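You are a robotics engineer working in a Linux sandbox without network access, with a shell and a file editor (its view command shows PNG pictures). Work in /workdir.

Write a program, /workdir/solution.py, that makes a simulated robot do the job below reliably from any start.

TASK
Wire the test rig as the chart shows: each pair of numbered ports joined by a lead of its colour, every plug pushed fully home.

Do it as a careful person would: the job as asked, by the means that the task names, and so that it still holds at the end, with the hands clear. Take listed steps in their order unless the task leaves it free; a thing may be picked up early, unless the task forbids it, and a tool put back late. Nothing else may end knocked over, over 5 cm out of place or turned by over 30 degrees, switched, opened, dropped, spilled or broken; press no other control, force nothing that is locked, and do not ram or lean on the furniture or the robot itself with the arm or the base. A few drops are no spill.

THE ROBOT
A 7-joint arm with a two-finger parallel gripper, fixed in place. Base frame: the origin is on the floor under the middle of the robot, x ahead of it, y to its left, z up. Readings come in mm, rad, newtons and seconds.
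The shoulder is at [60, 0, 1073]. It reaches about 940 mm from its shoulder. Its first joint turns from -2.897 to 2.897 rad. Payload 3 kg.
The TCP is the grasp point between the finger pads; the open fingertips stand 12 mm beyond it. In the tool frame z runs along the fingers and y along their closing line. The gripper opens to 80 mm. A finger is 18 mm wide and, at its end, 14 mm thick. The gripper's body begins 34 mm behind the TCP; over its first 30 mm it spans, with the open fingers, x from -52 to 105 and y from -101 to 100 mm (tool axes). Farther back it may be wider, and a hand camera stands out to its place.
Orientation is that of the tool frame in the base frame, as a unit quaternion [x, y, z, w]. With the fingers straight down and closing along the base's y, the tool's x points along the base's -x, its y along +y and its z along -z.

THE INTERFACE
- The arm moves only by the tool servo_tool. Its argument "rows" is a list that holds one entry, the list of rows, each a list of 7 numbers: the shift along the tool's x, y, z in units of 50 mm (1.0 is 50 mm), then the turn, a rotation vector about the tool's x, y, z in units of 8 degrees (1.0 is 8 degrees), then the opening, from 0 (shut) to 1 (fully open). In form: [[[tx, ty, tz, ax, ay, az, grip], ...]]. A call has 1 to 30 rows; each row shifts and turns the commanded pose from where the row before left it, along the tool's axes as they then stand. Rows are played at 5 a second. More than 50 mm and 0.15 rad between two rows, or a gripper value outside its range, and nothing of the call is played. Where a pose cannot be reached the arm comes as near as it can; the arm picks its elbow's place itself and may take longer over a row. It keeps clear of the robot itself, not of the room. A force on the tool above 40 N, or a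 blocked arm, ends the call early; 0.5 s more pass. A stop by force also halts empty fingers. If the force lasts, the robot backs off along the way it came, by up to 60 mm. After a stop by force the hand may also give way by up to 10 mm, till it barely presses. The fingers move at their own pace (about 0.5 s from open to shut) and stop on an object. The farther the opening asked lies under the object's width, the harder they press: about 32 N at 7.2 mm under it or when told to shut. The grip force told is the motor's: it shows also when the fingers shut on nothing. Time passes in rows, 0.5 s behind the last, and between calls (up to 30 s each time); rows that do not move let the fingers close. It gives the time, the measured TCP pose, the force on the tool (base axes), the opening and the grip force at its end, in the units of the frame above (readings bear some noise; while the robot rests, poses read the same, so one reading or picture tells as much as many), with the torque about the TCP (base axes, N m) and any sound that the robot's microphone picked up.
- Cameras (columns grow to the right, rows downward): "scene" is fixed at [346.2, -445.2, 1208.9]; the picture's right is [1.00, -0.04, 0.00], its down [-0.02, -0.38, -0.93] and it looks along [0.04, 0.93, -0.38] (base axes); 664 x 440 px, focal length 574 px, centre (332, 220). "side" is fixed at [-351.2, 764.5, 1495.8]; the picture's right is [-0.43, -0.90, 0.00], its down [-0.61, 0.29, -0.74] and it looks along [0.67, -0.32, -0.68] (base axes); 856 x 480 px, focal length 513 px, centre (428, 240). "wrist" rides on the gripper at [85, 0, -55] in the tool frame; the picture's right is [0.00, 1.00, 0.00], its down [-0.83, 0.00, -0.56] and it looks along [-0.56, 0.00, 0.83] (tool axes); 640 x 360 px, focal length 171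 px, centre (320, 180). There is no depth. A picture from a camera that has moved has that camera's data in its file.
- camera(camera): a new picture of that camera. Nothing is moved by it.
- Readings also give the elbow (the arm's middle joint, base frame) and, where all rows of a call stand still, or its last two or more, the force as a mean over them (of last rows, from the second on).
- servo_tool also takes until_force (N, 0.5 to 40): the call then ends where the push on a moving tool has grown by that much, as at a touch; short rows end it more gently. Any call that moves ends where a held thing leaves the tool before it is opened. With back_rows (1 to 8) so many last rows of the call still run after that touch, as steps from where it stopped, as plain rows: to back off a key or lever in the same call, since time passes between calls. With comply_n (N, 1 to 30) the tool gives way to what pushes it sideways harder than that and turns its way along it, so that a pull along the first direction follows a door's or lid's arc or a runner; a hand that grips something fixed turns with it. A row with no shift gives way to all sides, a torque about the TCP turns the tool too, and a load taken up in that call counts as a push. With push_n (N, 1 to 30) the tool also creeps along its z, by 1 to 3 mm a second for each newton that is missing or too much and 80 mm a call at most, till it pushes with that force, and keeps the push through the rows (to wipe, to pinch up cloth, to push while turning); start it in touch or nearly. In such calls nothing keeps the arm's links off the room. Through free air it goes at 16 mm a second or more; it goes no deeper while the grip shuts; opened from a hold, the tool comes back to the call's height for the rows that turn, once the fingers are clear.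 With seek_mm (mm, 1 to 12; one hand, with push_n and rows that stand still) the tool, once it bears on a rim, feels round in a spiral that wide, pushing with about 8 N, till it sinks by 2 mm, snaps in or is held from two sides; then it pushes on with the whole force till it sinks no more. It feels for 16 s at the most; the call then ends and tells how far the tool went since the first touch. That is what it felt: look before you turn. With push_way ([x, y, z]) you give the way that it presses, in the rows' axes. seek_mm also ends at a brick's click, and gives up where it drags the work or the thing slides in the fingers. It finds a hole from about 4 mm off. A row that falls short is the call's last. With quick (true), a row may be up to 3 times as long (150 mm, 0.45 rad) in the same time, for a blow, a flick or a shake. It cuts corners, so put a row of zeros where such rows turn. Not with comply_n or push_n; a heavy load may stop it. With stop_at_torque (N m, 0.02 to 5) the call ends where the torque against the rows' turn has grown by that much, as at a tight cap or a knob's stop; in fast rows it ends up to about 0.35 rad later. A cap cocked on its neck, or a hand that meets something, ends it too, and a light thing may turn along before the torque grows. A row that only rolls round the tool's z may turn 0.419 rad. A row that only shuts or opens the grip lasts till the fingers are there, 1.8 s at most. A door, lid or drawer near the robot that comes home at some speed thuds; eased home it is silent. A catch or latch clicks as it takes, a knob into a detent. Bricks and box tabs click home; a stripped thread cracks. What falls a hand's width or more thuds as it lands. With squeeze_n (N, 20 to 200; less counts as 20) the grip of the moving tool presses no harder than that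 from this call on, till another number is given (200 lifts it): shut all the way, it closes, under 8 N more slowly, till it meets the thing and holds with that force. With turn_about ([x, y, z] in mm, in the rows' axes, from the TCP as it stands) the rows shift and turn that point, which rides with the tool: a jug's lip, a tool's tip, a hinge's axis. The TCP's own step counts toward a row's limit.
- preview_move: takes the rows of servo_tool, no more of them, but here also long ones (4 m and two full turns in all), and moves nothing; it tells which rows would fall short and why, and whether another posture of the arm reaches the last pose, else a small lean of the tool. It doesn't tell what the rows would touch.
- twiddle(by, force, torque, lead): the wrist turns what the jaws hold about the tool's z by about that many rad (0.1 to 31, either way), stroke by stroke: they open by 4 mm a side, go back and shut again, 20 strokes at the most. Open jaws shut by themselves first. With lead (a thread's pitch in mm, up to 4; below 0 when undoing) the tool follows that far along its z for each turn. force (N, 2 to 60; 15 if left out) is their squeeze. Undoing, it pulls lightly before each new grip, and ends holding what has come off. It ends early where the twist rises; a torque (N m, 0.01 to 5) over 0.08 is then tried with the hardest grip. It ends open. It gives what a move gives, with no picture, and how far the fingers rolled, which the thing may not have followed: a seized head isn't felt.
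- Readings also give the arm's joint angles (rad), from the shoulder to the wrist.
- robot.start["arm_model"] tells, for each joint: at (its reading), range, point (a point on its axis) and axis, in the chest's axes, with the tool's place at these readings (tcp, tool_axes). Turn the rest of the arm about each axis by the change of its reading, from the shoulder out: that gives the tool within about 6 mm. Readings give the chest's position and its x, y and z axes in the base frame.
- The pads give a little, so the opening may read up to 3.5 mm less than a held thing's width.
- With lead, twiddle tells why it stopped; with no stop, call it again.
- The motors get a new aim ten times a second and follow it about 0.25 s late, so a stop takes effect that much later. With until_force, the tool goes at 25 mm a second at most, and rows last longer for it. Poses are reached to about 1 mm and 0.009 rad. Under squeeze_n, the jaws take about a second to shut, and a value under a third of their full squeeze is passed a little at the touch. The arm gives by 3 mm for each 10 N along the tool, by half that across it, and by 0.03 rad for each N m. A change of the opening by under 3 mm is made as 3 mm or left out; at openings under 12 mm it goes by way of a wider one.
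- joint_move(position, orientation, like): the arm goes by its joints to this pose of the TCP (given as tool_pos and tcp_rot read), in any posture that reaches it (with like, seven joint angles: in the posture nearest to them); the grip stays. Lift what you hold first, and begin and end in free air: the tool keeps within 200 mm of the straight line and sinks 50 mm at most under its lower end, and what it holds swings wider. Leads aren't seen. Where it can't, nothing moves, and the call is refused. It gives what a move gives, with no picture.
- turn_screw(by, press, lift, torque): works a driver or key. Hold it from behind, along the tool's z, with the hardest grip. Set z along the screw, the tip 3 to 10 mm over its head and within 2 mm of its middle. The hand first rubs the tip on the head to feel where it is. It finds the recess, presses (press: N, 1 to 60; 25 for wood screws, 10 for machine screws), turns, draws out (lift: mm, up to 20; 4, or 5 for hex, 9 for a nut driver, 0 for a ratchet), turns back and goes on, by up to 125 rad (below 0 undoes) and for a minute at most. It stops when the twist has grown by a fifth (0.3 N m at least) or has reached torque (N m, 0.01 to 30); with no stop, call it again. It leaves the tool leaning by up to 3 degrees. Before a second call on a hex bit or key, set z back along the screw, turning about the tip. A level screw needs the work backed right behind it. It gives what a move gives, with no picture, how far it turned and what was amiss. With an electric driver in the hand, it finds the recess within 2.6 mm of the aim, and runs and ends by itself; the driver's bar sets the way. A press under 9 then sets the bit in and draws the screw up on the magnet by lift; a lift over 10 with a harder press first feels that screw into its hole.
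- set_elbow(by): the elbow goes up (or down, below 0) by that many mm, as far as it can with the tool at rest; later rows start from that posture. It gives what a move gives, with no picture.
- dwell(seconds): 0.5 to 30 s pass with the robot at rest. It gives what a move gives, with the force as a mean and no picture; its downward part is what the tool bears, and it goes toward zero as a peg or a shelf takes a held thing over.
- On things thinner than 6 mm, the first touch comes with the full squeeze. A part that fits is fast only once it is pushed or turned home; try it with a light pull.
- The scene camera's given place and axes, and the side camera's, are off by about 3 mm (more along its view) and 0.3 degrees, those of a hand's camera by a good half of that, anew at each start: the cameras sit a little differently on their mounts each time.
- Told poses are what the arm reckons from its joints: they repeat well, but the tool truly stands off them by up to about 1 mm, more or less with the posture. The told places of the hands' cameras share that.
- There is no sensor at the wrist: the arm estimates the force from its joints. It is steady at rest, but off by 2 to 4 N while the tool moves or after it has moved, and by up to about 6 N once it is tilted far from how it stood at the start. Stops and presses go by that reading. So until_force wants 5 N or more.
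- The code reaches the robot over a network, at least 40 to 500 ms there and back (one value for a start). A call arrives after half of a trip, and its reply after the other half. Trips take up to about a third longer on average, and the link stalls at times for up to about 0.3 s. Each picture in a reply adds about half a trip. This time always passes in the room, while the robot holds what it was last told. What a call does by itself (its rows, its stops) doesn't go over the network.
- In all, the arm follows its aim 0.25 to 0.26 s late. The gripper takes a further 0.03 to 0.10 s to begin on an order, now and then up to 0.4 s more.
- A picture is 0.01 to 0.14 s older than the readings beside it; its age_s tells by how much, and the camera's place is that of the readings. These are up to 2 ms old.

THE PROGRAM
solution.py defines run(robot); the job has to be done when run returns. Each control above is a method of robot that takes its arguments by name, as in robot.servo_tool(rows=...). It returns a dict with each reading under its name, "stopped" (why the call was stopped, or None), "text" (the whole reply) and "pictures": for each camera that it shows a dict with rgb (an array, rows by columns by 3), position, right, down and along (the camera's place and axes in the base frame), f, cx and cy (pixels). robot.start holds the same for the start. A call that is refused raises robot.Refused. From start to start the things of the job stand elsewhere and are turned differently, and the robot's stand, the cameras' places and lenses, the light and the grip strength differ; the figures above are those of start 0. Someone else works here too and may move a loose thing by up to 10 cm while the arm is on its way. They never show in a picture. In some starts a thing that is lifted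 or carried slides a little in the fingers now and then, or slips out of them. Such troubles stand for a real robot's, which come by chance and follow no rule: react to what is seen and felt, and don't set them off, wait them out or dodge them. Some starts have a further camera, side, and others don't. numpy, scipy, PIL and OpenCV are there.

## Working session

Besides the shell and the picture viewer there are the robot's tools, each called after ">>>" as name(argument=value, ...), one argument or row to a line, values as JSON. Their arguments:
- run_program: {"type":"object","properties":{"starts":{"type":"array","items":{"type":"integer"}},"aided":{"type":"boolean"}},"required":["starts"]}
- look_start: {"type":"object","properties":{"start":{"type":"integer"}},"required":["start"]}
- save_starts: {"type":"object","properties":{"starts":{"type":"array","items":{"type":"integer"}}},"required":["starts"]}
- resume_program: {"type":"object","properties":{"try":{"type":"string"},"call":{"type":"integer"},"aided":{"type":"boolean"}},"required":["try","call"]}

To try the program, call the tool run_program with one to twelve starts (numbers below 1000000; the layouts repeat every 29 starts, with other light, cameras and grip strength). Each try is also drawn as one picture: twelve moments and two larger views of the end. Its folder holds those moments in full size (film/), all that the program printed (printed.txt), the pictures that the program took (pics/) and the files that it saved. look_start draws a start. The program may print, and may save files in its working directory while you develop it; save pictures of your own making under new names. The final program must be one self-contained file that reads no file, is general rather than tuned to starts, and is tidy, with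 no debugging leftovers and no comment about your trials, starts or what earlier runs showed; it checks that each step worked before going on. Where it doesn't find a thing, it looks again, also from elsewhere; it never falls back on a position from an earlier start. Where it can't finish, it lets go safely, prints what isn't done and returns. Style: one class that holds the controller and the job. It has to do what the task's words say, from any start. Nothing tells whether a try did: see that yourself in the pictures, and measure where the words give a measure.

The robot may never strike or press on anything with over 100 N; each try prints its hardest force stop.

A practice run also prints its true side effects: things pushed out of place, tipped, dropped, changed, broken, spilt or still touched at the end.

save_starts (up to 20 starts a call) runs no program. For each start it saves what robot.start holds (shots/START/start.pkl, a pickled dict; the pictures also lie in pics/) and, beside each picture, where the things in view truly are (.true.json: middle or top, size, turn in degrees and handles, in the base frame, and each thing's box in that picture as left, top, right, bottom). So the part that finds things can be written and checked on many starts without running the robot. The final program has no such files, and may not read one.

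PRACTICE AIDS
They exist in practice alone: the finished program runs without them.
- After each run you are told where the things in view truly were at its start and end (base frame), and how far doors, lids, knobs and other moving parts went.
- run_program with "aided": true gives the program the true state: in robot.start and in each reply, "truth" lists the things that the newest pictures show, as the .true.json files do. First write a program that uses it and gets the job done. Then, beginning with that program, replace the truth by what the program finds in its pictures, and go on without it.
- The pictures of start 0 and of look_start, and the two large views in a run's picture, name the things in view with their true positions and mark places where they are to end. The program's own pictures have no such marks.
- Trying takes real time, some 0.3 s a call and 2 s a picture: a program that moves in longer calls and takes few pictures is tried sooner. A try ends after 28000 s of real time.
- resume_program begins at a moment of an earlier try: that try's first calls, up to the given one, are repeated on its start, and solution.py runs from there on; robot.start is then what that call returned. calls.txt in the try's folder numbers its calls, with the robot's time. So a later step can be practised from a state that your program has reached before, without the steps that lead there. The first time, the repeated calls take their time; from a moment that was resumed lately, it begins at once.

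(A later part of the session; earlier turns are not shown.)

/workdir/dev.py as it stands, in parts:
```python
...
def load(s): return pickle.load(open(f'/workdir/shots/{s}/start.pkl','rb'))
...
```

>>> run_program(
  starts=[39,41,43,44,45,46],
)

```text
start 39: the program ran to its end; ended at 778 s after 398 calls; force stops 0; side effects: none; picture: runs/027_start39/film.png
truly, at the start (base frame, mm): red lead middle [164.0, 602.0, 743.0]; red plug middle [221.0, 516.0, 746.0], turned 91.0 degrees; red plug middle [251.0, 546.0, 746.0], turned 104.0 degrees; red lead middle [468.0, 161.0, 743.0]; red plug middle [366.0, 176.0, 746.0], turned 118.0 degrees; red plug middle [381.0, 216.0, 746.0], turned 128.0 degrees; blue lead middle [67.0, 535.0, 743.0]; blue plug middle [103.0, 438.0, 746.0], turned 147.0 degrees; blue plug middle [139.0, 461.0, 746.0], turned 139.0 degrees; green lead middle [377.0, 315.0, 743.0]; green plug middle [309.0, 393.0, 746.0], turned 156.0 degrees; green plug middle [346.0, 413.0, 746.0], turned 104.0 degrees; blue lead middle [642.0, 138.0, 743.0]; blue plug middle [578.0, 218.0, 746.0], turned 146.0 degrees; blue plug middle [615.0, 237.0, 746.0], turned 132.0 degrees; red lead middle [152.0, 518.0, 743.0]
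truly, at the end (base frame, mm): red lead middle [289.0, 505.0, 757.0]; red plug middle [396.0, 500.0, 766.0], turned 159.0 degrees; red plug middle [276.0, 620.0, 766.0], turned 144.0 degrees; red lead middle [519.0, 271.0, 750.0]; red plug middle [559.0, 337.0, 766.0], turned -38.0 degrees; red plug middle [531.0, 366.0, 766.0], turned 119.0 degrees; blue lead middle [335.0, 448.0, 767.0]; blue plug middle [418.0, 479.0, 766.0], turned -46.0 degrees; blue plug middle [347.0, 549.0, 766.0], turned -47.0 degrees; green lead middle [370.0, 407.0, 757.0]; green plug middle [488.0, 408.0, 766.0], turned -45.0 degrees; green plug middle [368.0, 528.0, 766.0], turned -34.0 degrees; blue lead middle [409.0, 371.0, 766.0]; blue plug middle [439.0, 457.0, 766.0], turned -32.0 degrees; blue plug middle [510.0, 387.0, 766.0], turned -24.0 degrees; red lead middle [242.0, 519.0, 752.0]
The rig is wired.

start 41: the program ran to its end; ended at 808 s after 408 calls; force stops 0; side effects: none; picture: runs/027_start41/film.png
truly, at the start (base frame, mm): red lead middle [180.0, 674.0, 743.0]; red plug middle [233.0, 598.0, 746.0], turned 69.0 degrees; red plug middle [262.0, 628.0, 746.0], turned -154.0 degrees; red lead middle [482.0, 296.0, 743.0]; red plug middle [402.0, 339.0, 746.0], turned -150.0 degrees; red plug middle [430.0, 371.0, 746.0], turned 81.0 degrees; blue lead middle [36.0, 746.0, 743.0]; blue plug middle [116.0, 681.0, 746.0], turned 175.0 degrees; blue plug middle [136.0, 719.0, 746.0], turned 83.0 degrees; green lead middle [404.0, 383.0, 743.0]; green plug middle [302.0, 392.0, 746.0], turned -158.0 degrees; green plug middle [314.0, 433.0, 746.0], turned 146.0 degrees; blue lead middle [602.0, 321.0, 743.0]; blue plug middle [505.0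, 356.0, 746.0], turned 178.0 degrees; blue plug middle [527.0, 392.0, 746.0], turned 165.0 degrees; red lead middle [222.0, 782.0, 743.0]
truly, at the end (base frame, mm): red lead middle [244.0, 691.0, 757.0]; red plug middle [326.0, 712.0, 766.0], turned -85.0 degrees; red plug middle [297.0, 740.0, 766.0], turned 10.0 degrees; red lead middle [474.0, 441.0, 754.0]; red plug middle [531.0, 507.0, 766.0], turned 142.0 degrees; red plug middle [559.0, 479.0, 766.0], turned 143.0 degrees; blue lead middle [322.0, 591.0, 754.0]; blue plug middle [347.0, 691.0, 766.0], turned -133.0 degrees; blue plug middle [418.0, 620.0, 766.0], turned -39.0 degrees; green lead middle [373.0, 554.0, 757.0]; green plug middle [488.0, 550.0, 766.0], turned -95.0 degrees; green plug middle [368.0, 669.0, 766.0], turned -42.0 degrees; blue lead middle [403.0, 499.0, 749.0]; blue plug middle [439.0, 599.0, 766.0], turned 80.0 degrees; blue plug middle [509.0, 528.0, 766.0], turned 119.0 degrees; red lead middle [323.0, 657.0, 756.0]
The rig is wired.

start 43: the program ran to its end; ended at 960 s after 479 calls; force stops 0; side effects: none; picture: runs/027_start43/film.png
truly, at the start (base frame, mm): red lead middle [505.0, 327.0, 744.0]; red plug middle [510.0, 223.0, 746.0], turned -3.0 degrees; red plug middle [547.0, 235.0, 746.0], turned 17.0 degrees; red lead middle [478.0, -182.0, 745.0]; red plug middle [408.0, -104.0, 746.0], turned 112.0 degrees; red plug middle [448.0, -90.0, 746.0], turned 168.0 degrees; blue lead middle [470.0, 327.0, 743.0]; blue plug middle [430.0, 238.0, 746.0], turned 170.0 degrees; blue plug middle [466.0, 221.0, 746.0], turned 15.0 degrees; green lead middle [459.0, -36.0, 743.0]; green plug middle [499.0, 48.0, 746.0], turned 119.0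 degrees; green plug middle [538.0, 34.0, 746.0], turned 19.0 degrees; blue lead middle [628.0, -197.0, 743.0]; blue plug middle [574.0, -110.0, 746.0], turned 117.0 degrees; blue plug middle [613.0, -94.0, 746.0], turned 105.0 degrees; red lead middle [699.0, 482.0, 743.0]
truly, at the end (base frame, mm): red lead middle [563.0, 204.0, 761.0]; red plug middle [634.0, 123.0, 766.0], turned -81.0 degrees; red plug middle [634.0, 293.0, 766.0], turned 133.0 degrees; red lead middle [539.0, 243.0, 757.0]; red plug middle [634.0, 223.0, 766.0], turned -104.0 degrees; red plug middle [634.0, 263.0, 766.0], turned -172.0 degrees; blue lead middle [576.0, 168.0, 772.0]; blue plug middle [634.0, 93.0, 766.0], turned -90.0 degrees; blue plug middle [634.0, 193.0, 766.0], turned 117.0 degrees; green lead middle [545.0, 70.0, 760.0]; green plug middle [634.0, -7.0, 766.0], turned -91.0 degrees; green plug middle [634.0, 163.0, 766.0], turned -133.0 degrees; blue lead middle [591.0, 46.0, 764.0]; blue plug middle [634.0, -37.0, 766.0], turned -126.0 degrees; blue plug middle [634.0, 63.0, 766.0], turned 61.0 degrees; red lead middle [563.0, -58.0, 762.0]
The rig is wired.

start 44: the program ran to its end; ended at 784 s after 405 calls; force stops 0; side effects: none; picture: runs/027_start44/film.png
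truly, at the start (base frame, mm): red lead middle [143.0, 595.0, 743.0]; red plug middle [134.0, 492.0, 746.0], turned 53.0 degrees; red plug middle [176.0, 497.0, 746.0], turned 66.0 degrees; red lead middle [638.0, 201.0, 743.0]; red plug middle [556.0, 264.0, 746.0], turned 89.0 degrees; red plug middle [588.0, 291.0, 746.0], turned 99.0 degrees; blue lead middle [275.0, 596.0, 743.0]; blue plug middle [292.0, 494.0, 746.0], turned 169.0 degrees; blue plug middle [331.0, 509.0, 746.0], turned 144.0 degrees; green lead middle [317.0, 312.0, 743.0]; green plug middle [270.0, 403.0, 746.0], turned 142.0 degrees; green plug middle [311.0, 414.0, 746.0], turned 90.0 degrees; blue lead middle [571.0, 149.0, 744.0]; blue plug middle [495.0, 217.0, 746.0], turned 74.0 degrees; blue plug middle [529.0, 242.0, 746.0], turned 162.0 degrees; red lead middle [230.0, 678.0, 744.0]
truly, at the end (base frame, mm): red lead middle [372.0, 516.0, 763.0]; red plug middle [467.0, 500.0, 767.0], turned 55.0 degrees; red plug middle [347.0, 620.0, 766.0], turned 44.0 degrees; red lead middle [541.0, 296.0, 750.0]; red plug middle [630.0, 337.0, 766.0], turned 93.0 degrees; red plug middle [602.0, 366.0, 766.0], turned -30.0 degrees; blue lead middle [413.0, 501.0, 756.0]; blue plug middle [417.0, 549.0, 766.0], turned -31.0 degrees; blue plug middle [488.0, 479.0, 766.0], turned 129.0 degrees; green lead middle [431.0, 410.0, 756.0]; green plug middle [439.0, 528.0, 766.0], turned -4.0 degrees; green plug middle [559.0, 408.0, 766.0], turned 135.0 degrees; blue lead middle [474.0, 355.0, 753.0]; blue plug middle [510.0, 458.0, 766.0], turned -132.0 degrees; blue plug middle [580.0, 387.0, 766.0], turned -123.0 degrees; red lead middle [320.0, 508.0, 753.0]
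The rig is wired.

start 45: the program ran to its end; ended at 800 s after 423 calls; force stops 0; side effects: none; picture: runs/027_start45/film.png
truly, at the start (base frame, mm): red lead middle [77.0, 668.0, 743.0]; red plug middle [126.0, 578.0, 746.0], turned 86.0 degrees; red plug middle [158.0, 605.0, 746.0], turned 99.0 degrees; red lead middle [566.0, 312.0, 743.0]; red plug middle [472.0, 352.0, 746.0], turned -137.0 degrees; red plug middle [496.0, 387.0, 746.0], turned 113.0 degrees; blue lead middle [93.0, 780.0, 744.0]; blue plug middle [136.0, 688.0, 746.0], turned -157.0 degrees; blue plug middle [164.0, 706.0, 746.0], turned -128.0 degrees; green lead middle [419.0, 382.0, 743.0]; green plug middle [351.0, 454.0, 746.0], turned 153.0 degrees; green plug middle [383.0, 481.0, 746.0], turned 104.0 degrees; blue lead middle [630.0, 368.0, 743.0]; blue plug middle [535.0, 407.0, 746.0], turned 175.0 degrees; blue plug middle [558.0, 442.0, 746.0], turned 161.0 degrees; red lead middle [153.0, 733.0, 743.0]
truly, at the end (base frame, mm): red lead middle [311.0, 650.0, 762.0]; red plug middle [276.0, 762.0, 766.0], turned 133.0 degrees; red plug middle [397.0, 641.0, 766.0], turned 135.0 degrees; red lead middle [466.0, 442.0, 752.0]; red plug middle [531.0, 507.0, 766.0], turned -48.0 degrees; red plug middle [559.0, 479.0, 766.0], turned 41.0 degrees; blue lead middle [314.0, 606.0, 761.0]; blue plug middle [347.0, 691.0, 766.0], turned -45.0 degrees; blue plug middle [418.0, 620.0, 766.0], turned 143.0 degrees; green lead middle [362.0, 548.0, 750.0]; green plug middle [368.0, 670.0, 766.0], turned 135.0 degrees; green plug middle [489.0, 549.0, 766.0], turned -27.0 degrees; blue lead middle [405.0, 494.0, 752.0]; blue plug middle [439.0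, 599.0, 766.0], turned 131.0 degrees; blue plug middle [510.0, 528.0, 766.0], turned 0.0 degrees; red lead middle [239.0, 660.0, 750.0]
The rig is wired.

start 46: the program ran to its end; ended at 900 s after 410 calls; force stops 0; side effects: none; picture: runs/027_start46/film.png
truly, at the start (base frame, mm): red lead middle [356.0, 334.0, 743.0]; red plug middle [384.0, 234.0, 746.0], turned 73.0 degrees; red plug middle [421.0, 253.0, 746.0], turned 86.0 degrees; red lead middle [330.0, -170.0, 743.0]; red plug middle [359.0, -72.0, 746.0], turned 148.0 degrees; red plug middle [396.0, -92.0, 746.0], turned 17.0 degrees; blue lead middle [485.0, 349.0, 743.0]; blue plug middle [476.0, 259.0, 746.0], turned 16.0 degrees; blue plug middle [517.0, 248.0, 746.0], turned 150.0 degrees; green lead middle [377.0, -1.0, 743.0]; green plug middle [412.0, 87.0, 746.0], turned 107.0 degrees; green plug middle [451.0, 71.0, 746.0], turned 152.0 degrees; blue lead middle [539.0, -301.0, 743.0]; blue plug middle [524.0, -199.0, 746.0], turned 116.0 degrees; blue plug middle [566.0, -201.0, 746.0], turned 102.0 degrees; red lead middle [493.0, 484.0, 743.0]
truly, at the end (base frame, mm): red lead middle [492.0, 216.0, 751.0]; red plug middle [584.0, 223.0, 766.0], turned -93.0 degrees; red plug middle [584.0, 263.0, 766.0], turned -105.0 degrees; red lead middle [492.0, -102.0, 764.0]; red plug middle [584.0, -67.0, 766.0], turned -90.0 degrees; red plug middle [584.0, -107.0, 766.0], turned 90.0 degrees; blue lead middle [492.0, 119.0, 753.0]; blue plug middle [584.0, 93.0, 766.0], turned 131.0 degrees; blue plug middle [584.0, 193.0, 766.0], turned -78.0 degrees; green lead middle [497.0, 87.0, 751.0]; green plug middle [584.0, 163.0, 766.0], turned -68.0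 degrees; green plug middle [584.0, -7.0, 766.0], turned -73.0 degrees; blue lead middle [502.0, 20.0, 765.0]; blue plug middle [584.0, 63.0, 766.0], turned -89.0 degrees; blue plug middle [584.0, -37.0, 766.0], turned -74.0 degrees; red lead middle [500.0, 213.0, 759.0]
The rig is wired.
```

```bash
cd /workdir && md5sum solution.py final.py && wc -l solution.py && ls
```

```text
be46037a609002f3f52818bcd25e0306  solution.py
be46037a609002f3f52818bcd25e0306  final.py
1263 solution.py
__pycache__
base.py
dev.py
exp_head.py
faulty.py
final.py
fit0.py
last.py
main.py
mkexp.py
mm.py
old1.py
old2.py
old3.py
p1.py
p2.py
pics
rp.py
runs
shots
sm.py
solution.py
start0
t1.py
t10.py
t11.py
t2.py
t3.py
t4.py
t5.py
t6.py
t7.py
t8.py
t9.py
v
```

>>> run_program(
  starts=[20,21,22,23,25,26],
)

```text
start 20: the program ran to its end; ended at 816 s after 426 calls; force stops 0; side effects: none; picture: runs/028_start20/film.png
truly, at the start (base frame, mm): red lead middle [174.0, 597.0, 743.0]; red plug middle [177.0, 494.0, 746.0], turned 59.0 degrees; red plug middle [217.0, 504.0, 746.0], turned 72.0 degrees; red lead middle [519.0, 202.0, 743.0]; red plug middle [433.0, 259.0, 746.0], turned 93.0 degrees; red plug middle [463.0, 288.0, 746.0], turned 103.0 degrees; blue lead middle [117.0, 783.0, 743.0]; blue plug middle [182.0, 704.0, 746.0], turned 65.0 degrees; blue plug middle [209.0, 736.0, 746.0], turned 158.0 degrees; green lead middle [383.0, 248.0, 743.0]; green plug middle [350.0, 346.0, 746.0], turned 134.0 degrees; green plug middle [392.0, 351.0, 746.0], turned 82.0 degrees; blue lead middle [590.0, 279.0, 743.0]; blue plug middle [500.0, 330.0, 746.0], turned 168.0 degrees; blue plug middle [528.0, 361.0, 746.0], turned 153.0 degrees; red lead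 middle [231.0, 661.0, 745.0]
truly, at the end (base frame, mm): red lead middle [281.0, 552.0, 752.0]; red plug middle [333.0, 634.0, 766.0], turned -50.0 degrees; red plug middle [361.0, 606.0, 766.0], turned -18.0 degrees; red lead middle [513.0, 319.0, 751.0]; red plug middle [595.0, 373.0, 766.0], turned -44.0 degrees; red plug middle [566.0, 401.0, 766.0], turned -62.0 degrees; blue lead middle [352.0, 489.0, 757.0]; blue plug middle [382.0, 585.0, 766.0], turned 97.0 degrees; blue plug middle [453.0, 514.0, 766.0], turned 52.0 degrees; green lead middle [408.0, 465.0, 759.0]; green plug middle [524.0, 443.0, 766.0], turned 131.0 degrees; green plug middle [404.0, 564.0, 766.0], turned 136.0 degrees; blue lead middle [472.0, 452.0, 754.0]; blue plug middle [545.0, 422.0, 766.0], turned -48.0 degrees; blue plug middle [474.0, 493.0, 766.0], turned -40.0 degrees; red lead middle [319.0, 544.0, 754.0]
The rig is wired.

start 21: the program ran to its end; ended at 806 s after 404 calls; force stops 0; side effects: none; picture: runs/028_start21/film.png
truly, at the start (base frame, mm): red lead middle [535.0, 446.0, 743.0]; red plug middle [477.0, 362.0, 746.0], turned 113.0 degrees; red plug middle [515.0, 344.0, 746.0], turned 116.0 degrees; red lead middle [504.0, -227.0, 743.0]; red plug middle [539.0, -131.0, 746.0], turned 17.0 degrees; red plug middle [575.0, -153.0, 746.0], turned 26.0 degrees; blue lead middle [573.0, 403.0, 745.0]; blue plug middle [614.0, 312.0, 746.0], turned -165.0 degrees; blue plug middle [651.0, 332.0, 746.0], turned 127.0 degrees; green lead middle [496.0, 67.0, 743.0]; green plug middle [498.0, 169.0, 746.0], turned 114.0 degrees; green plug middle [539.0, 160.0, 746.0], turned 62.0 degrees; blue lead middle [462.0, -114.0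, 743.0]; blue plug middle [494.0, -16.0, 746.0], turned 89.0 degrees; blue plug middle [530.0, -37.0, 746.0], turned 87.0 degrees; red lead middle [557.0, 486.0, 745.0]
truly, at the end (base frame, mm): red lead middle [588.0, 343.0, 753.0]; red plug middle [684.0, 363.0, 766.0], turned -91.0 degrees; red plug middle [684.0, 323.0, 766.0], turned -76.0 degrees; red lead middle [584.0, 13.0, 766.0]; red plug middle [684.0, 33.0, 766.0], turned 155.0 degrees; red plug middle [684.0, -7.0, 766.0], turned 89.0 degrees; blue lead middle [644.0, 201.0, 755.0]; blue plug middle [684.0, 293.0, 766.0], turned 66.0 degrees; blue plug middle [684.0, 193.0, 766.0], turned 97.0 degrees; green lead middle [594.0, 179.0, 750.0]; green plug middle [684.0, 263.0, 766.0], turned -50.0 degrees; green plug middle [684.0, 93.0, 766.0], turned -79.0 degrees; blue lead middle [586.0, 114.0, 753.0]; blue plug middle [684.0, 163.0, 766.0], turned 156.0 degrees; blue plug middle [684.0, 63.0, 766.0], turned -172.0 degrees; red lead middle [619.0, 304.0, 756.0]
The rig is wired.

start 22: the program ran to its end; ended at 865 s after 446 calls; force stops 0; side effects: none; picture: runs/028_start22/film.png
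truly, at the start (base frame, mm): red lead middle [450.0, 566.0, 743.0]; red plug middle [401.0, 475.0, 746.0], turned 157.0 degrees; red plug middle [442.0, 463.0, 746.0], turned -107.0 degrees; red lead middle [491.0, -73.0, 743.0]; red plug middle [449.0, 19.0, 746.0], turned 71.0 degrees; red plug middle [490.0, 31.0, 746.0], turned 52.0 degrees; blue lead middle [452.0, 438.0, 743.0]; blue plug middle [419.0, 341.0, 746.0], turned 2.0 degrees; blue plug middle [461.0, 336.0, 746.0], turned 164.0 degrees; green lead middle [422.0, 129.0, 743.0]; green plug middle [446.0, 230.0, 746.0], turned 102.0 degrees; green plug middle [484.0, 212.0, 746.0], turned 50.0 degrees; blue lead middle [546.0, -114.0, 745.0]; blue plug middle [552.0, -17.0, 746.0], turned 167.0 degrees; blue plug middle [596.0, -17.0, 746.0], turned 162.0 degrees; red lead middle [559.0, 495.0, 743.0]
truly, at the end (base frame, mm): red lead middle [539.0, 343.0, 752.0]; red plug middle [634.0, 363.0, 766.0], turned 61.0 degrees; red plug middle [634.0, 323.0, 766.0], turned -111.0 degrees; red lead middle [544.0, 43.0, 752.0]; red plug middle [634.0, 133.0, 766.0], turned -90.0 degrees; red plug middle [634.0, -37.0, 766.0], turned -11.0 degrees; blue lead middle [546.0, 243.0, 753.0]; blue plug middle [634.0, 293.0, 766.0], turned -85.0 degrees; blue plug middle [634.0, 193.0, 766.0], turned 84.0 degrees; green lead middle [553.0, 166.0, 753.0]; green plug middle [634.0, 93.0, 766.0], turned -114.0 degrees; green plug middle [634.0, 263.0, 766.0], turned 89.0 degrees; blue lead middle [537.0, 106.0, 752.0]; blue plug middle [634.0, 163.0, 766.0], turned 93.0 degrees; blue plug middle [634.0, 63.0, 766.0], turned 75.0 degrees; red lead middle [544.0, 309.0, 749.0]
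The rig is wired.

start 23: the program ran to its end; ended at 1013 s after 533 calls; force stops 0; side effects: none; picture: runs/028_start23/film.png
truly, at the start (base frame, mm): red lead middle [516.0, 368.0, 743.0]; red plug middle [479.0, 272.0, 746.0], turned 37.0 degrees; red plug middle [520.0, 265.0, 746.0], turned 49.0 degrees; red lead middle [485.0, -217.0, 743.0]; red plug middle [438.0, -126.0, 746.0], turned 64.0 degrees; red plug middle [478.0, -114.0, 746.0], turned 74.0 degrees; blue lead middle [375.0, 359.0, 743.0]; blue plug middle [379.0, 256.0, 746.0], turned 129.0 degrees; blue plug middle [420.0, 266.0, 746.0], turned 121.0 degrees; green lead middle [475.0, -35.0, 743.0]; green plug middle [474.0, 65.0, 746.0], turned 95.0 degrees; green plug middle [516.0, 60.0, 746.0], turned 63.0 degrees; blue lead middle [566.0, -339.0, 743.0]; blue plug middle [583.0, -237.0, 746.0], turned 97.0 degrees; blue plug middle [622.0, -253.0, 746.0], turned 83.0 degrees; red lead middle [647.0, 470.0, 743.0]
truly, at the end (base frame, mm): red lead middle [511.0, 206.0, 751.0]; red plug middle [584.0, 293.0, 766.0], turned -151.0 degrees; red plug middle [584.0, 123.0, 766.0], turned 90.0 degrees; red lead middle [490.0, -104.0, 756.0]; red plug middle [584.0, -67.0, 766.0], turned -65.0 degrees; red plug middle [584.0, -107.0, 766.0], turned 90.0 degrees; blue lead middle [502.0, 152.0, 755.0]; blue plug middle [584.0, 93.0, 766.0], turned -90.0 degrees; blue plug middle [584.0, 193.0, 766.0], turned 90.0 degrees; green lead middle [517.0, 76.0, 751.0]; green plug middle [584.0, -7.0, 766.0], turned -55.0 degrees; green plug middle [584.0, 163.0, 766.0], turned 90.0 degrees; blue lead middle [496.0, 17.0, 752.0]; blue plug middle [584.0, -37.0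, 766.0], turned -69.0 degrees; blue plug middle [584.0, 63.0, 766.0], turned 89.0 degrees; red lead middle [506.0, -65.0, 771.0]
The rig is wired.

start 25: the program ran to its end; ended at 1028 s after 522 calls; force stops 0; side effects: none; picture: runs/028_start25/film.png
truly, at the start (base frame, mm): red lead middle [474.0, 509.0, 743.0]; red plug middle [439.0, 412.0, 746.0], turned 38.0 degrees; red plug middle [481.0, 406.0, 746.0], turned 50.0 degrees; red lead middle [558.0, -98.0, 743.0]; red plug middle [567.0, 4.0, 746.0], turned 160.0 degrees; red plug middle [608.0, -9.0, 746.0], turned 47.0 degrees; blue lead middle [525.0, 412.0, 743.0]; blue plug middle [509.0, 311.0, 746.0], turned 118.0 degrees; blue plug middle [551.0, 312.0, 746.0], turned 109.0 degrees; green lead middle [543.0, 55.0, 743.0]; green plug middle [512.0, 142.0, 746.0], turned 175.0 degrees; green plug middle [550.0, 161.0, 746.0], turned 57.0 degrees; blue lead middle [752.0, -247.0, 743.0]; blue plug middle [717.0, -150.0, 746.0], turned 127.0 degrees; blue plug middle [759.0, -144.0, 746.0], turned 113.0 degrees; red lead middle [635.0, 577.0, 743.0]
truly, at the end (base frame, mm): red lead middle [590.0, 330.0, 751.0]; red plug middle [684.0, 323.0, 766.0], turned 179.0 degrees; red plug middle [684.0, 363.0, 766.0], turned -106.0 degrees; red lead middle [609.0, 51.0, 755.0]; red plug middle [684.0, -37.0, 766.0], turned 41.0 degrees; red plug middle [684.0, 133.0, 766.0], turned -86.0 degrees; blue lead middle [587.0, 244.0, 751.0]; blue plug middle [684.0, 193.0, 766.0], turned -132.0 degrees; blue plug middle [684.0, 293.0, 766.0], turned 94.0 degrees; green lead middle [596.0, 169.0, 752.0]; green plug middle [684.0, 93.0, 766.0], turned -93.0 degrees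; green plug middle [684.0, 263.0, 766.0], turned -112.0 degrees; blue lead middle [615.0, 123.0, 759.0]; blue plug middle [684.0, 63.0, 766.0], turned 87.0 degrees; blue plug middle [684.0, 163.0, 766.0], turned 90.0 degrees; red lead middle [592.0, 307.0, 755.0]
The rig is wired.

start 26: the program ran to its end; ended at 793 s after 399 calls; force stops 0; side effects: none; picture: runs/028_start26/film.png
truly, at the start (base frame, mm): red lead middle [122.0, 504.0, 743.0]; red plug middle [193.0, 430.0, 746.0], turned 101.0 degrees; red plug middle [217.0, 464.0, 746.0], turned 114.0 degrees; red lead middle [453.0, 141.0, 743.0]; red plug middle [360.0, 184.0, 746.0], turned 104.0 degrees; red plug middle [385.0, 218.0, 746.0], turned 122.0 degrees; blue lead middle [174.0, 564.0, 743.0]; blue plug middle [254.0, 499.0, 746.0], turned 178.0 degrees; blue plug middle [273.0, 536.0, 746.0], turned 169.0 degrees; green lead middle [414.0, 347.0, 743.0]; green plug middle [317.0, 382.0, 746.0], turned -174.0 degrees; green plug middle [339.0, 417.0, 746.0], turned 133.0 degrees; blue lead middle [584.0, 181.0, 743.0]; blue plug middle [490.0, 223.0, 746.0], turned 173.0 degrees; blue plug middle [515.0, 257.0, 746.0], turned 159.0 degrees; red lead middle [154.0, 731.0, 743.0]
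truly, at the end (base frame, mm): red lead middle [256.0, 509.0, 750.0]; red plug middle [298.0, 599.0, 766.0], turned 121.0 degrees; red plug middle [326.0, 571.0, 766.0], turned 131.0 degrees; red lead middle [467.0, 318.0, 759.0]; red plug middle [580.0, 316.0, 766.0], turned -49.0 degrees; red plug middle [460.0, 436.0, 766.0], turned 127.0 degrees; blue lead middle [311.0, 448.0, 753.0]; blue plug middle [418.0, 479.0, 766.0], turned -19.0 degrees; blue plug middle [347.0, 549.0, 766.0], turned 117.0 degrees; green lead middle [370.0, 403.0, 753.0]; green plug middle [489.0, 408.0, 766.0], turned -46.0 degrees; green plug middle [368.0, 528.0, 766.0], turned -34.0 degrees; blue lead middle [408.0, 351.0, 751.0]; blue plug middle [439.0, 457.0, 766.0], turned 141.0 degrees; blue plug middle [510.0, 387.0, 766.0], turned -51.0 degrees; red lead middle [281.0, 503.0, 758.0]
The rig is wired.
```

View /workdir/runs/028_start23/film.png

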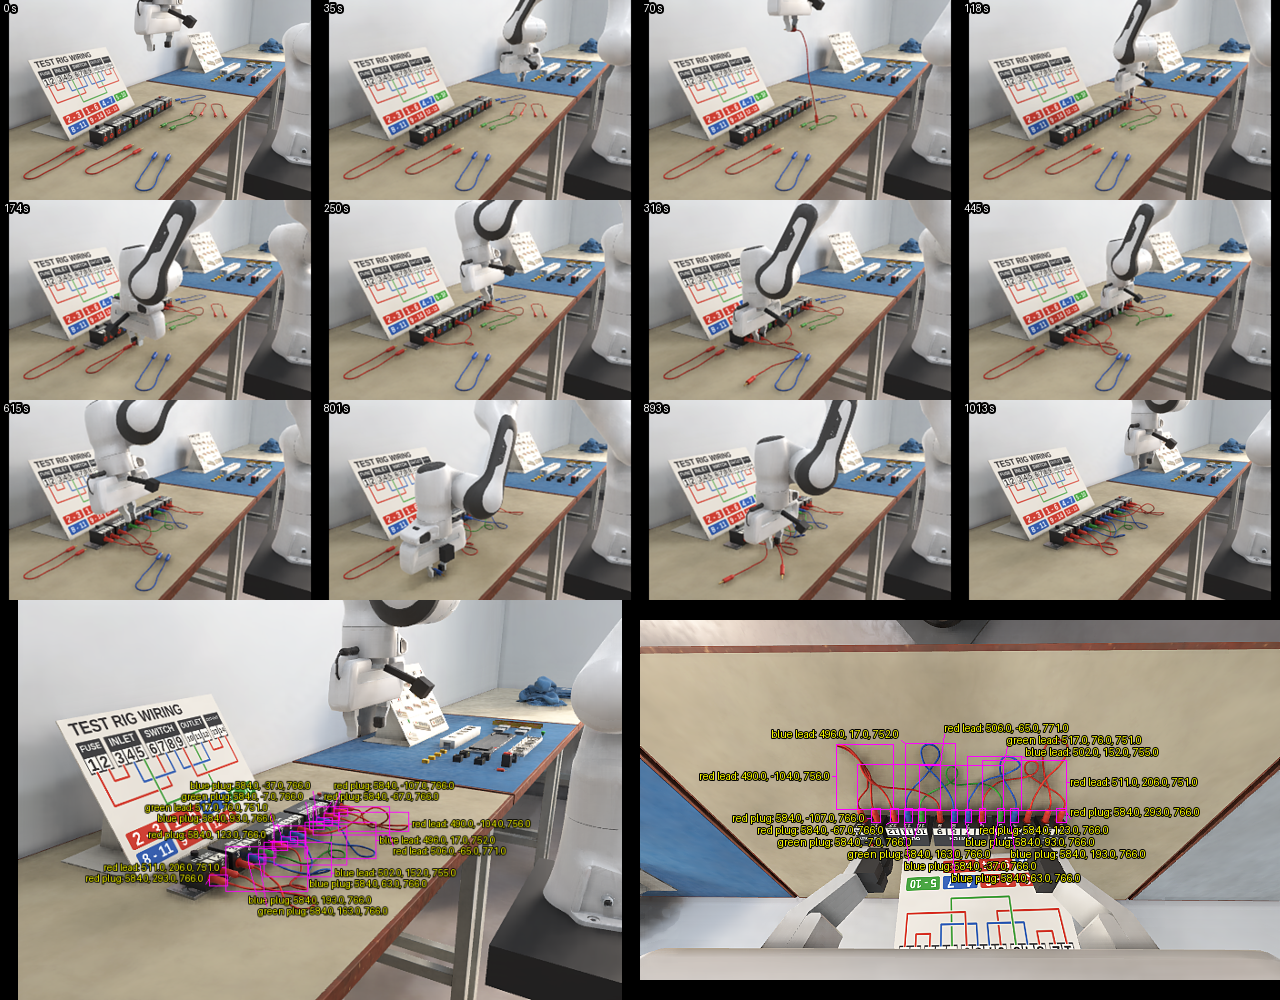

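```bash
cd /workdir && md5sum solution.py && ls runs/028_start23 runs/028_start23/film && for s in 20 21 22 23 25 26; do echo == $s; cat runs/028_start$s/printed.txt | tail -5; done
```

```text
be46037a609002f3f52818bcd25e0306  solution.py
runs/028_start23:
calls.txt
film
film.png
pics
printed.txt
solution.py

runs/028_start23/film:
00_0s.png
01_35s.png
02_70s.png
03_118s.png
04_174s.png
05_250s.png
06_316s.png
07_445s.png
08_615s.png
09_801s.png
10_893s.png
11_1013s.png
== 20
The rig is wired.
== 21
The rig is wired.
== 22
The rig is wired.
== 23
The rig is wired.
== 25
The rig is wired.
== 26
The rig is wired.
```

>>> run_program(
  starts=[27,28,53,47,48,58],
)

```text
start 27: the program ran to its end; ended at 840 s after 440 calls; force stops 0; side effects: none; picture: runs/029_start27/film.png
truly, at the start (base frame, mm): red lead middle [235.0, 665.0, 743.0]; red plug middle [271.0, 568.0, 746.0], turned 64.0 degrees; red plug middle [306.0, 590.0, 746.0], turned 107.0 degrees; red lead middle [638.0, 299.0, 743.0]; red plug middle [541.0, 332.0, 746.0], turned 113.0 degrees; red plug middle [562.0, 368.0, 746.0], turned 119.0 degrees; blue lead middle [178.0, 633.0, 743.0]; blue plug middle [190.0, 531.0, 746.0], turned 21.0 degrees; blue plug middle [227.0, 543.0, 746.0], turned 137.0 degrees; green lead middle [343.0, 375.0, 743.0]; green plug middle [256.0, 430.0, 746.0], turned 173.0 degrees; green plug middle [285.0, 461.0, 746.0], turned 121.0 degrees; blue lead middle [724.0, 259.0, 744.0]; blue plug middle [629.0, 301.0, 746.0], turned -43.0 degrees; blue plug middle [655.0, 334.0, 746.0], turned -137.0 degrees; red lead middle [177.0, 708.0, 746.0]
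truly, at the end (base frame, mm): red lead middle [307.0, 592.0, 751.0]; red plug middle [396.0, 642.0, 766.0], turned -46.0 degrees; red plug middle [368.0, 670.0, 766.0], turned -20.0 degrees; red lead middle [559.0, 421.0, 761.0]; red plug middle [630.0, 408.0, 766.0], turned 92.0 degrees; red plug middle [602.0, 436.0, 766.0], turned 131.0 degrees; blue lead middle [392.0, 522.0, 752.0]; blue plug middle [418.0, 620.0, 766.0], turned 106.0 degrees; blue plug middle [488.0, 549.0, 766.0], turned 23.0 degrees; green lead middle [434.0, 476.0, 750.0]; green plug middle [439.0, 599.0, 766.0], turned -59.0 degrees; green plug middle [559.0, 479.0, 766.0], turned -29.0 degrees; blue lead middle [476.0, 423.0, 752.0]; blue plug middle [510.0, 528.0, 766.0], turned -122.0 degrees; blue plug middle [579.0, 457.0, 766.0], turned 108.0 degrees; red lead middle [370.0, 580.0, 757.0]
The rig is wired.

start 28: the program ran to its end; ended at 812 s after 439 calls; force stops 0; side effects: none; picture: runs/029_start28/film.png
truly, at the start (base frame, mm): red lead middle [1.0, 505.0, 742.0]; red plug middle [96.0, 464.0, 746.0], turned -172.0 degrees; red plug middle [104.0, 505.0, 746.0], turned -106.0 degrees; red lead middle [502.0, 265.0, 743.0]; red plug middle [408.0, 308.0, 746.0], turned 102.0 degrees; red plug middle [434.0, 342.0, 746.0], turned 112.0 degrees; blue lead middle [88.0, 560.0, 743.0]; blue plug middle [180.0, 514.0, 746.0], turned -173.0 degrees; blue plug middle [191.0, 554.0, 746.0], turned -173.0 degrees; green lead middle [293.0, 283.0, 743.0]; green plug middle [210.0, 345.0, 746.0], turned 169.0 degrees; green plug middle [242.0, 373.0, 746.0], turned 116.0 degrees; blue lead middle [705.0, 251.0, 743.0]; blue plug middle [619.0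, 306.0, 746.0], turned 165.0 degrees; blue plug middle [648.0, 336.0, 746.0], turned 150.0 degrees; red lead middle [126.0, 725.0, 743.0]
truly, at the end (base frame, mm): red lead middle [206.0, 552.0, 756.0]; red plug middle [291.0, 606.0, 766.0], turned -48.0 degrees; red plug middle [262.0, 634.0, 766.0], turned 150.0 degrees; red lead middle [438.0, 325.0, 759.0]; red plug middle [496.0, 401.0, 766.0], turned -2.0 degrees; red plug middle [524.0, 373.0, 766.0], turned 135.0 degrees; blue lead middle [296.0, 482.0, 755.0]; blue plug middle [382.0, 514.0, 766.0], turned 4.0 degrees; blue plug middle [312.0, 584.0, 766.0], turned 5.0 degrees; green lead middle [335.0, 440.0, 757.0]; green plug middle [453.0, 443.0, 766.0], turned -45.0 degrees; green plug middle [333.0, 563.0, 766.0], turned -30.0 degrees; blue lead middle [374.0, 405.0, 766.0]; blue plug middle [404.0, 493.0, 766.0], turned -45.0 degrees; blue plug middle [474.0, 422.0, 766.0], turned -125.0 degrees; red lead middle [247.0, 540.0, 754.0]
The rig is wired.

start 53: the program ran to its end; ended at 919 s after 405 calls; force stops 0; side effects: none; picture: runs/029_start53/film.png
truly, at the start (base frame, mm): red lead middle [489.0, 368.0, 743.0]; red plug middle [470.0, 266.0, 746.0], turned 158.0 degrees; red plug middle [512.0, 267.0, 746.0], turned 159.0 degrees; red lead middle [456.0, -177.0, 743.0]; red plug middle [476.0, -77.0, 746.0], turned 13.0 degrees; red plug middle [515.0, -93.0, 746.0], turned 77.0 degrees; blue lead middle [422.0, 403.0, 743.0]; blue plug middle [383.0, 308.0, 746.0], turned 105.0 degrees; blue plug middle [424.0, 300.0, 746.0], turned 96.0 degrees; green lead middle [441.0, 75.0, 743.0]; green plug middle [418.0, 176.0, 746.0], turned 128.0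 degrees; green plug middle [461.0, 176.0, 746.0], turned 75.0 degrees; blue lead middle [579.0, -254.0, 743.0]; blue plug middle [571.0, -152.0, 746.0], turned 112.0 degrees; blue plug middle [613.0, -157.0, 746.0], turned 97.0 degrees; red lead middle [488.0, 475.0, 744.0]
truly, at the end (base frame, mm): red lead middle [538.0, 294.0, 753.0]; red plug middle [634.0, 313.0, 766.0], turned 89.0 degrees; red plug middle [634.0, 273.0, 766.0], turned -89.0 degrees; red lead middle [536.0, -38.0, 751.0]; red plug middle [634.0, -17.0, 766.0], turned -91.0 degrees; red plug middle [634.0, -57.0, 766.0], turned 86.0 degrees; blue lead middle [551.0, 179.0, 765.0]; blue plug middle [634.0, 143.0, 766.0], turned -90.0 degrees; blue plug middle [634.0, 243.0, 766.0], turned -111.0 degrees; green lead middle [548.0, 125.0, 755.0]; green plug middle [634.0, 43.0, 766.0], turned -90.0 degrees; green plug middle [634.0, 213.0, 766.0], turned -74.0 degrees; blue lead middle [537.0, 59.0, 752.0]; blue plug middle [633.0, 113.0, 766.0], turned -178.0 degrees; blue plug middle [634.0, 13.0, 766.0], turned 173.0 degrees; red lead middle [562.0, 252.0, 756.0]
The rig is wired.

start 47: the program ran to its end; ended at 902 s after 409 calls; force stops 0; side effects: none; picture: runs/029_start47/film.png
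truly, at the start (base frame, mm): red lead middle [149.0, 596.0, 743.0]; red plug middle [228.0, 529.0, 746.0], turned 104.0 degrees; red plug middle [248.0, 566.0, 746.0], turned 123.0 degrees; red lead middle [514.0, 216.0, 743.0]; red plug middle [422.0, 261.0, 746.0], turned 101.0 degrees; red plug middle [448.0, 294.0, 746.0], turned 110.0 degrees; blue lead middle [73.0, 542.0, 743.0]; blue plug middle [151.0, 471.0, 746.0], turned -129.0 degrees; blue plug middle [168.0, 513.0, 746.0], turned -128.0 degrees; green lead middle [325.0, 317.0, 743.0]; green plug middle [223.0, 332.0, 746.0], turned -164.0 degrees; green plug middle [238.0, 372.0, 746.0], turned 144.0 degrees; blue lead middle [571.0, 300.0, 743.0]; blue plug middle [471.0, 327.0, 746.0], turned -178.0 degrees; blue plug middle [491.0, 365.0, 746.0], turned 168.0 degrees; red lead middle [41.0, 613.0, 743.0]
truly, at the end (base frame, mm): red lead middle [249.0, 552.0, 760.0]; red plug middle [361.0, 535.0, 766.0], turned 144.0 degrees; red plug middle [241.0, 655.0, 766.0], turned 135.0 degrees; red lead middle [442.0, 318.0, 760.0]; red plug middle [524.0, 373.0, 766.0], turned -45.0 degrees; red plug middle [496.0, 401.0, 766.0], turned 138.0 degrees; blue lead middle [285.0, 476.0, 761.0]; blue plug middle [312.0, 585.0, 766.0], turned 130.0 degrees; blue plug middle [382.0, 514.0, 766.0], turned 132.0 degrees; green lead middle [329.0, 440.0, 750.0]; green plug middle [333.0, 564.0, 766.0], turned -17.0 degrees; green plug middle [453.0, 443.0, 766.0], turned 40.0 degrees; blue lead middle [369.0, 389.0, 752.0]; blue plug middle [404.0, 493.0, 766.0], turned 146.0 degrees; blue plug middle [474.0, 422.0, 766.0], turned 170.0 degrees; red lead middle [205.0, 556.0, 765.0]
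The rig is wired.

start 48: the program ran to its end; ended at 797 s after 415 calls; force stops 0; side effects: none; picture: runs/029_start48/film.png
truly, at the start (base frame, mm): red lead middle [112.0, 550.0, 743.0]; red plug middle [133.0, 450.0, 746.0], turned 70.0 degrees; red plug middle [171.0, 466.0, 746.0], turned 82.0 degrees; red lead middle [582.0, 151.0, 743.0]; red plug middle [485.0, 183.0, 746.0], turned 108.0 degrees; red plug middle [506.0, 219.0, 746.0], turned 118.0 degrees; blue lead middle [194.0, 636.0, 745.0]; blue plug middle [228.0, 541.0, 746.0], turned 123.0 degrees; blue plug middle [265.0, 561.0, 746.0], turned 55.0 degrees; green lead middle [388.0, 223.0, 743.0]; green plug middle [304.0, 282.0, 746.0], turned 170.0 degrees; green plug middle [334.0, 311.0, 746.0], turned 118.0 degrees; blue lead middle [546.0, 249.0, 743.0]; blue plug middle [445.0, 268.0, 746.0], turned -174.0 degrees; blue plug middle [462.0, 307.0, 746.0], turned 172.0 degrees; red lead middle [89.0, 676.0, 743.0]
truly, at the end (base frame, mm): red lead middle [246.0, 512.0, 760.0]; red plug middle [298.0, 599.0, 766.0], turned -45.0 degrees; red plug middle [326.0, 571.0, 766.0], turned -41.0 degrees; red lead middle [473.0, 291.0, 751.0]; red plug middle [559.0, 337.0, 766.0], turned -33.0 degrees; red plug middle [531.0, 365.0, 766.0], turned 96.0 degrees; blue lead middle [357.0, 452.0, 753.0]; blue plug middle [347.0, 549.0, 766.0], turned 54.0 degrees; blue plug middle [418.0, 479.0, 766.0], turned 135.0 degrees; green lead middle [387.0, 443.0, 755.0]; green plug middle [489.0, 408.0, 766.0], turned -34.0 degrees; green plug middle [368.0, 528.0, 766.0], turned 135.0 degrees; blue lead middle [405.0, 360.0, 761.0]; blue plug middle [510.0,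 387.0, 766.0], turned -48.0 degrees; blue plug middle [439.0, 457.0, 766.0], turned 136.0 degrees; red lead middle [282.0, 509.0, 760.0]
The rig is wired.

start 58: the program ran to its end; ended at 927 s after 396 calls; force stops 0; side effects: none; picture: runs/029_start58/film.png
truly, at the start (base frame, mm): red lead middle [105.0, 606.0, 743.0]; red plug middle [163.0, 523.0, 746.0], turned 118.0 degrees; red plug middle [194.0, 551.0, 746.0], turned 122.0 degrees; red lead middle [506.0, 284.0, 743.0]; red plug middle [414.0, 330.0, 746.0], turned 100.0 degrees; red plug middle [440.0, 363.0, 746.0], turned 110.0 degrees; blue lead middle [56.0, 720.0, 743.0]; blue plug middle [114.0, 636.0, 746.0], turned 162.0 degrees; blue plug middle [143.0, 666.0, 746.0], turned 153.0 degrees; green lead middle [366.0, 485.0, 743.0]; green plug middle [263.0, 491.0, 746.0], turned -158.0 degrees; green plug middle [275.0, 532.0, 746.0], turned 149.0 degrees; blue lead middle [586.0, 293.0, 743.0]; blue plug middle [507.0, 359.0, 746.0], turned 157.0 degrees; blue plug middle [540.0, 385.0, 746.0], turned 143.0 degrees; red lead middle [225.0, 719.0, 743.0]
truly, at the end (base frame, mm): red lead middle [237.0, 601.0, 762.0]; red plug middle [326.0, 641.0, 766.0], turned 137.0 degrees; red plug middle [298.0, 670.0, 766.0], turned 113.0 degrees; red lead middle [466.0, 394.0, 756.0]; red plug middle [581.0, 387.0, 766.0], turned 38.0 degrees; red plug middle [460.0, 507.0, 766.0], turned -67.0 degrees; blue lead middle [335.0, 519.0, 766.0]; blue plug middle [418.0, 550.0, 766.0], turned -46.0 degrees; blue plug middle [347.0, 620.0, 766.0], turned -52.0 degrees; green lead middle [374.0, 485.0, 753.0]; green plug middle [489.0, 479.0, 766.0], turned 125.0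 degrees; green plug middle [368.0, 599.0, 766.0], turned 148.0 degrees; blue lead middle [402.0, 429.0, 759.0]; blue plug middle [510.0, 458.0, 766.0], turned 133.0 degrees; blue plug middle [439.0, 528.0, 766.0], turned 135.0 degrees; red lead middle [278.0, 566.0, 757.0]
The rig is wired.
```

```bash
cd /workdir && ls runs/028_start23/pics | tail -8; ls runs/028_start23/pics | wc -l; python -c "
from PIL import Image
print(Image.open('runs/028_start23/film/11_1013s.png').size)"
```

```text
579_wrist.json
579_wrist.png
581_wrist.json
581_wrist.png
583_wrist.json
583_wrist.png
585_wrist.json
585_wrist.png
276
(640, 400)
```

```bash
cd /workdir && grep -n "def " solution.py | tail -25 && sed -n '/def run(self)/,$p' solution.py | head -120; python - <<'E'
import glob,json
for d in ['runs/028_start23','runs/029_start58']:
    fs=sorted(glob.glob(d+'/pics/*_wrist.json'))[-8:]
    for f in fs:
        j=json.load(open(f)); print(f, [round(x) for x in j['position']])
E
```

```text
960:    def close_on(self, target, yaw, roll=0.0):
972:    def lift_clear(self, guarded):
987:    def lay_out(self, port):
993:    def held_pose(self, colour):
1000:        def beyond_pads(local):
1003:        def change(pose):
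1017:    def insert(self, port):
1048:    def press_and_release(self, port, snaps, pitch=0.0):
1066:    def standing_out(self, view, port):
1076:    def grip_in_port(self, port, gap=0.0):
1088:    def settle(self, port):
1103:    def unplug(self, port):
1114:    def put_down(self):
1130:    def clear_fingers(self):
1147:    def half_wired(self):
1150:    def open_pairs(self):
1153:    def pair_of(self, port):
1156:    def begin_lead(self):
1172:    def finish_lead(self, first):
1186:    def lay_out_anew(self, first):
1198:    def draw_out_lead(self):
1219:    def check_ports(self):
1233:    def wire(self):
1244:    def work(self):
1261:def run(robot):
runs/028_start23/pics/556_wrist.json [369, -276, 869]
runs/028_start23/pics/558_wrist.json [434, -271, 869]
runs/028_start23/pics/565_wrist.json [496, 32, 870]
runs/028_start23/pics/577_wrist.json [524, 258, 885]
runs/028_start23/pics/579_wrist.json [523, 158, 886]
runs/028_start23/pics/581_wrist.json [523, 62, 886]
runs/028_start23/pics/583_wrist.json [522, -39, 885]
runs/028_start23/pics/585_wrist.json [522, -124, 886]
runs/029_start58/pics/417_wrist.json [451, 232, 868]
runs/029_start58/pics/419_wrist.json [510, 259, 868]
runs/029_start58/pics/426_wrist.json [496, 344, 870]
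runs/029_start58/pics/437_wrist.json [256, 622, 883]
runs/029_start58/pics/439_wrist.json [327, 551, 884]
runs/029_start58/pics/441_wrist.json [396, 482, 884]
runs/029_start58/pics/443_wrist.json [467, 412, 884]
runs/029_start58/pics/445_wrist.json [527, 353, 885]
```

```bash
cd /workdir && python - <<'E'
import glob
from PIL import Image, ImageDraw
runs=['028_start%d'%s for s in (20,21,22,23,25,26)]+['029_start%d'%s for s in (27,28,53,47,48,58)]
for part in range(3):
    sheet=Image.new('RGB',(1500,4*330))
    for r,name in enumerate(runs[part*4:part*4+4]):
        fs=sorted(glob.glob('runs/%s/pics/*_wrist.png'%name))[-5:]
        for c,f in enumerate((fs[4],fs[2],fs[0])):
            im=Image.open(f).convert('RGB').crop((170,20,470,218)).resize((500,330),Image.LANCZOS)
            sheet.paste(im,(c*500,r*330))
        ImageDraw.Draw(sheet).text((4,r*330+4),name,fill=(255,255,0))
    sheet.save('v/final_check_%d.png'%part)
E
sed -n 1060,1102p solution.py; sed -n 1215,1263p solution.py
```

```text
        self.push(4, 5, comply_n=2)
        self.let_go()
        if self.snaps > snaps:
            self.snapped.add(port)
        return self.snaps > snaps

    def standing_out(self, view, port):
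        """How far the plug in a port stands out of it; None if no plug is seen there."""
        colour, home = self.port_colours[port], self.home_pose(port)
        view = dict(view, origin=(view["origin"] - home[:3]) @ plug_axes(home), axes=plug_axes(home).T @ view["axes"])
        guesses = [np.array([-x, 0, 0, 0, 0.0]) for x in range(0, 13, 2)]
        guess = max(guesses, key=lambda pose: shape_score(view, colour, pose)[0] + pose[0] / 100)
        pose = fit_plug([view], colour, guess, (4, 1.5, 0.1, 0.02, 0.005), lambda local: local[:, 0] < 2)
        shape = shape_score(view, colour, pose)[0]
        return -pose[0] if shape > 0.4 and abs(pose[1]) < 3 else None

    def grip_in_port(self, port, gap=0.0):
        """Take hold of the plug that sits in a port; False if the fingers find none."""
        self.rise()
        self.opening = 18.0
        self.held = np.array([1, 0, 1 - GRIP_DEPTH, 0, 0.0])
        target = self.spot(PORTS[port], FRONT + gap + 1, PORT_HEIGHT + GRIP_DEPTH - 1)
        self.move(target + 55 * UP, self.facing)
        if self.close_on(target, self.facing) and self.holds_plug():
            return True
        self.let_go()
        return False

    def settle(self, port):
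        """Press a port's plug again till it snaps or looks home; else draw it out. True if it's home."""
        for presses in range(4):
            gap = self.standing_out(self.look_down(PORTS[port], 70, 145, 0.0), port)
            if port in self.snapped and presses >= 1 and (gap is None or gap < HOME_GAP + 2):
                return True
            if presses >= 2 and gap is not None and gap < HOME_GAP:
                return True
            if not self.grip_in_port(port, gap or 0.0):
                return False
            if self.press_and_release(port, self.snaps):
                return True
        self.unplug(port)
        return False

                and self.move(self.spot(along - sweep, out, release), step=15)):
            self.let_go()
        self.put_down()

    def check_ports(self):
        """Look along the row of ports and see to every plug that doesn't look fully home."""
        self.rise()
        self.opening = 18.0
        doubtful = []
        for group in np.array_split(np.arange(len(PORTS)), 5):
            view = self.look_down(PORTS[group].mean(), 70, 145, 0.0)
            gaps = {port: self.standing_out(view, port) for port in group.tolist() if port in self.plugged}
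            doubtful += [port for port, gap in gaps.items() if gap is None or gap > HOME_GAP]
        for port in doubtful:
            if not self.settle(port):
                self.plugged.discard(port)
                self.put_down()

    def wire(self):
        for _ in range(40):
            if self.half_wired():
                self.finish_lead(self.half_wired()[0])
            else:
                self.begin_lead()
            if not self.open_pairs():
                self.check_ports()
            if not self.open_pairs() or self.idle_rounds > 6:
                return

    def work(self):
        """Do the job, and tell what is left of it."""
        if not self.find_rig():
            return "the rig was not found"
        if not self.read_chart():
            return "the chart could not be read"
        try:
            self.wire()
        except self.robot.Refused as refusal:
            print(f"A move was refused: {refusal}")
            self.put_down()
        self.rise()
        self.opening = 80.0
        self.move(self.spot(0, 170, 260), self.facing)
        return ", ".join(f"{a + 1}-{b + 1} not joined" for a, b in self.open_pairs())


def run(robot):
    left = Wiring(robot).work()
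    print(f"Not done: {left}." if left else "The rig is wired.")
```

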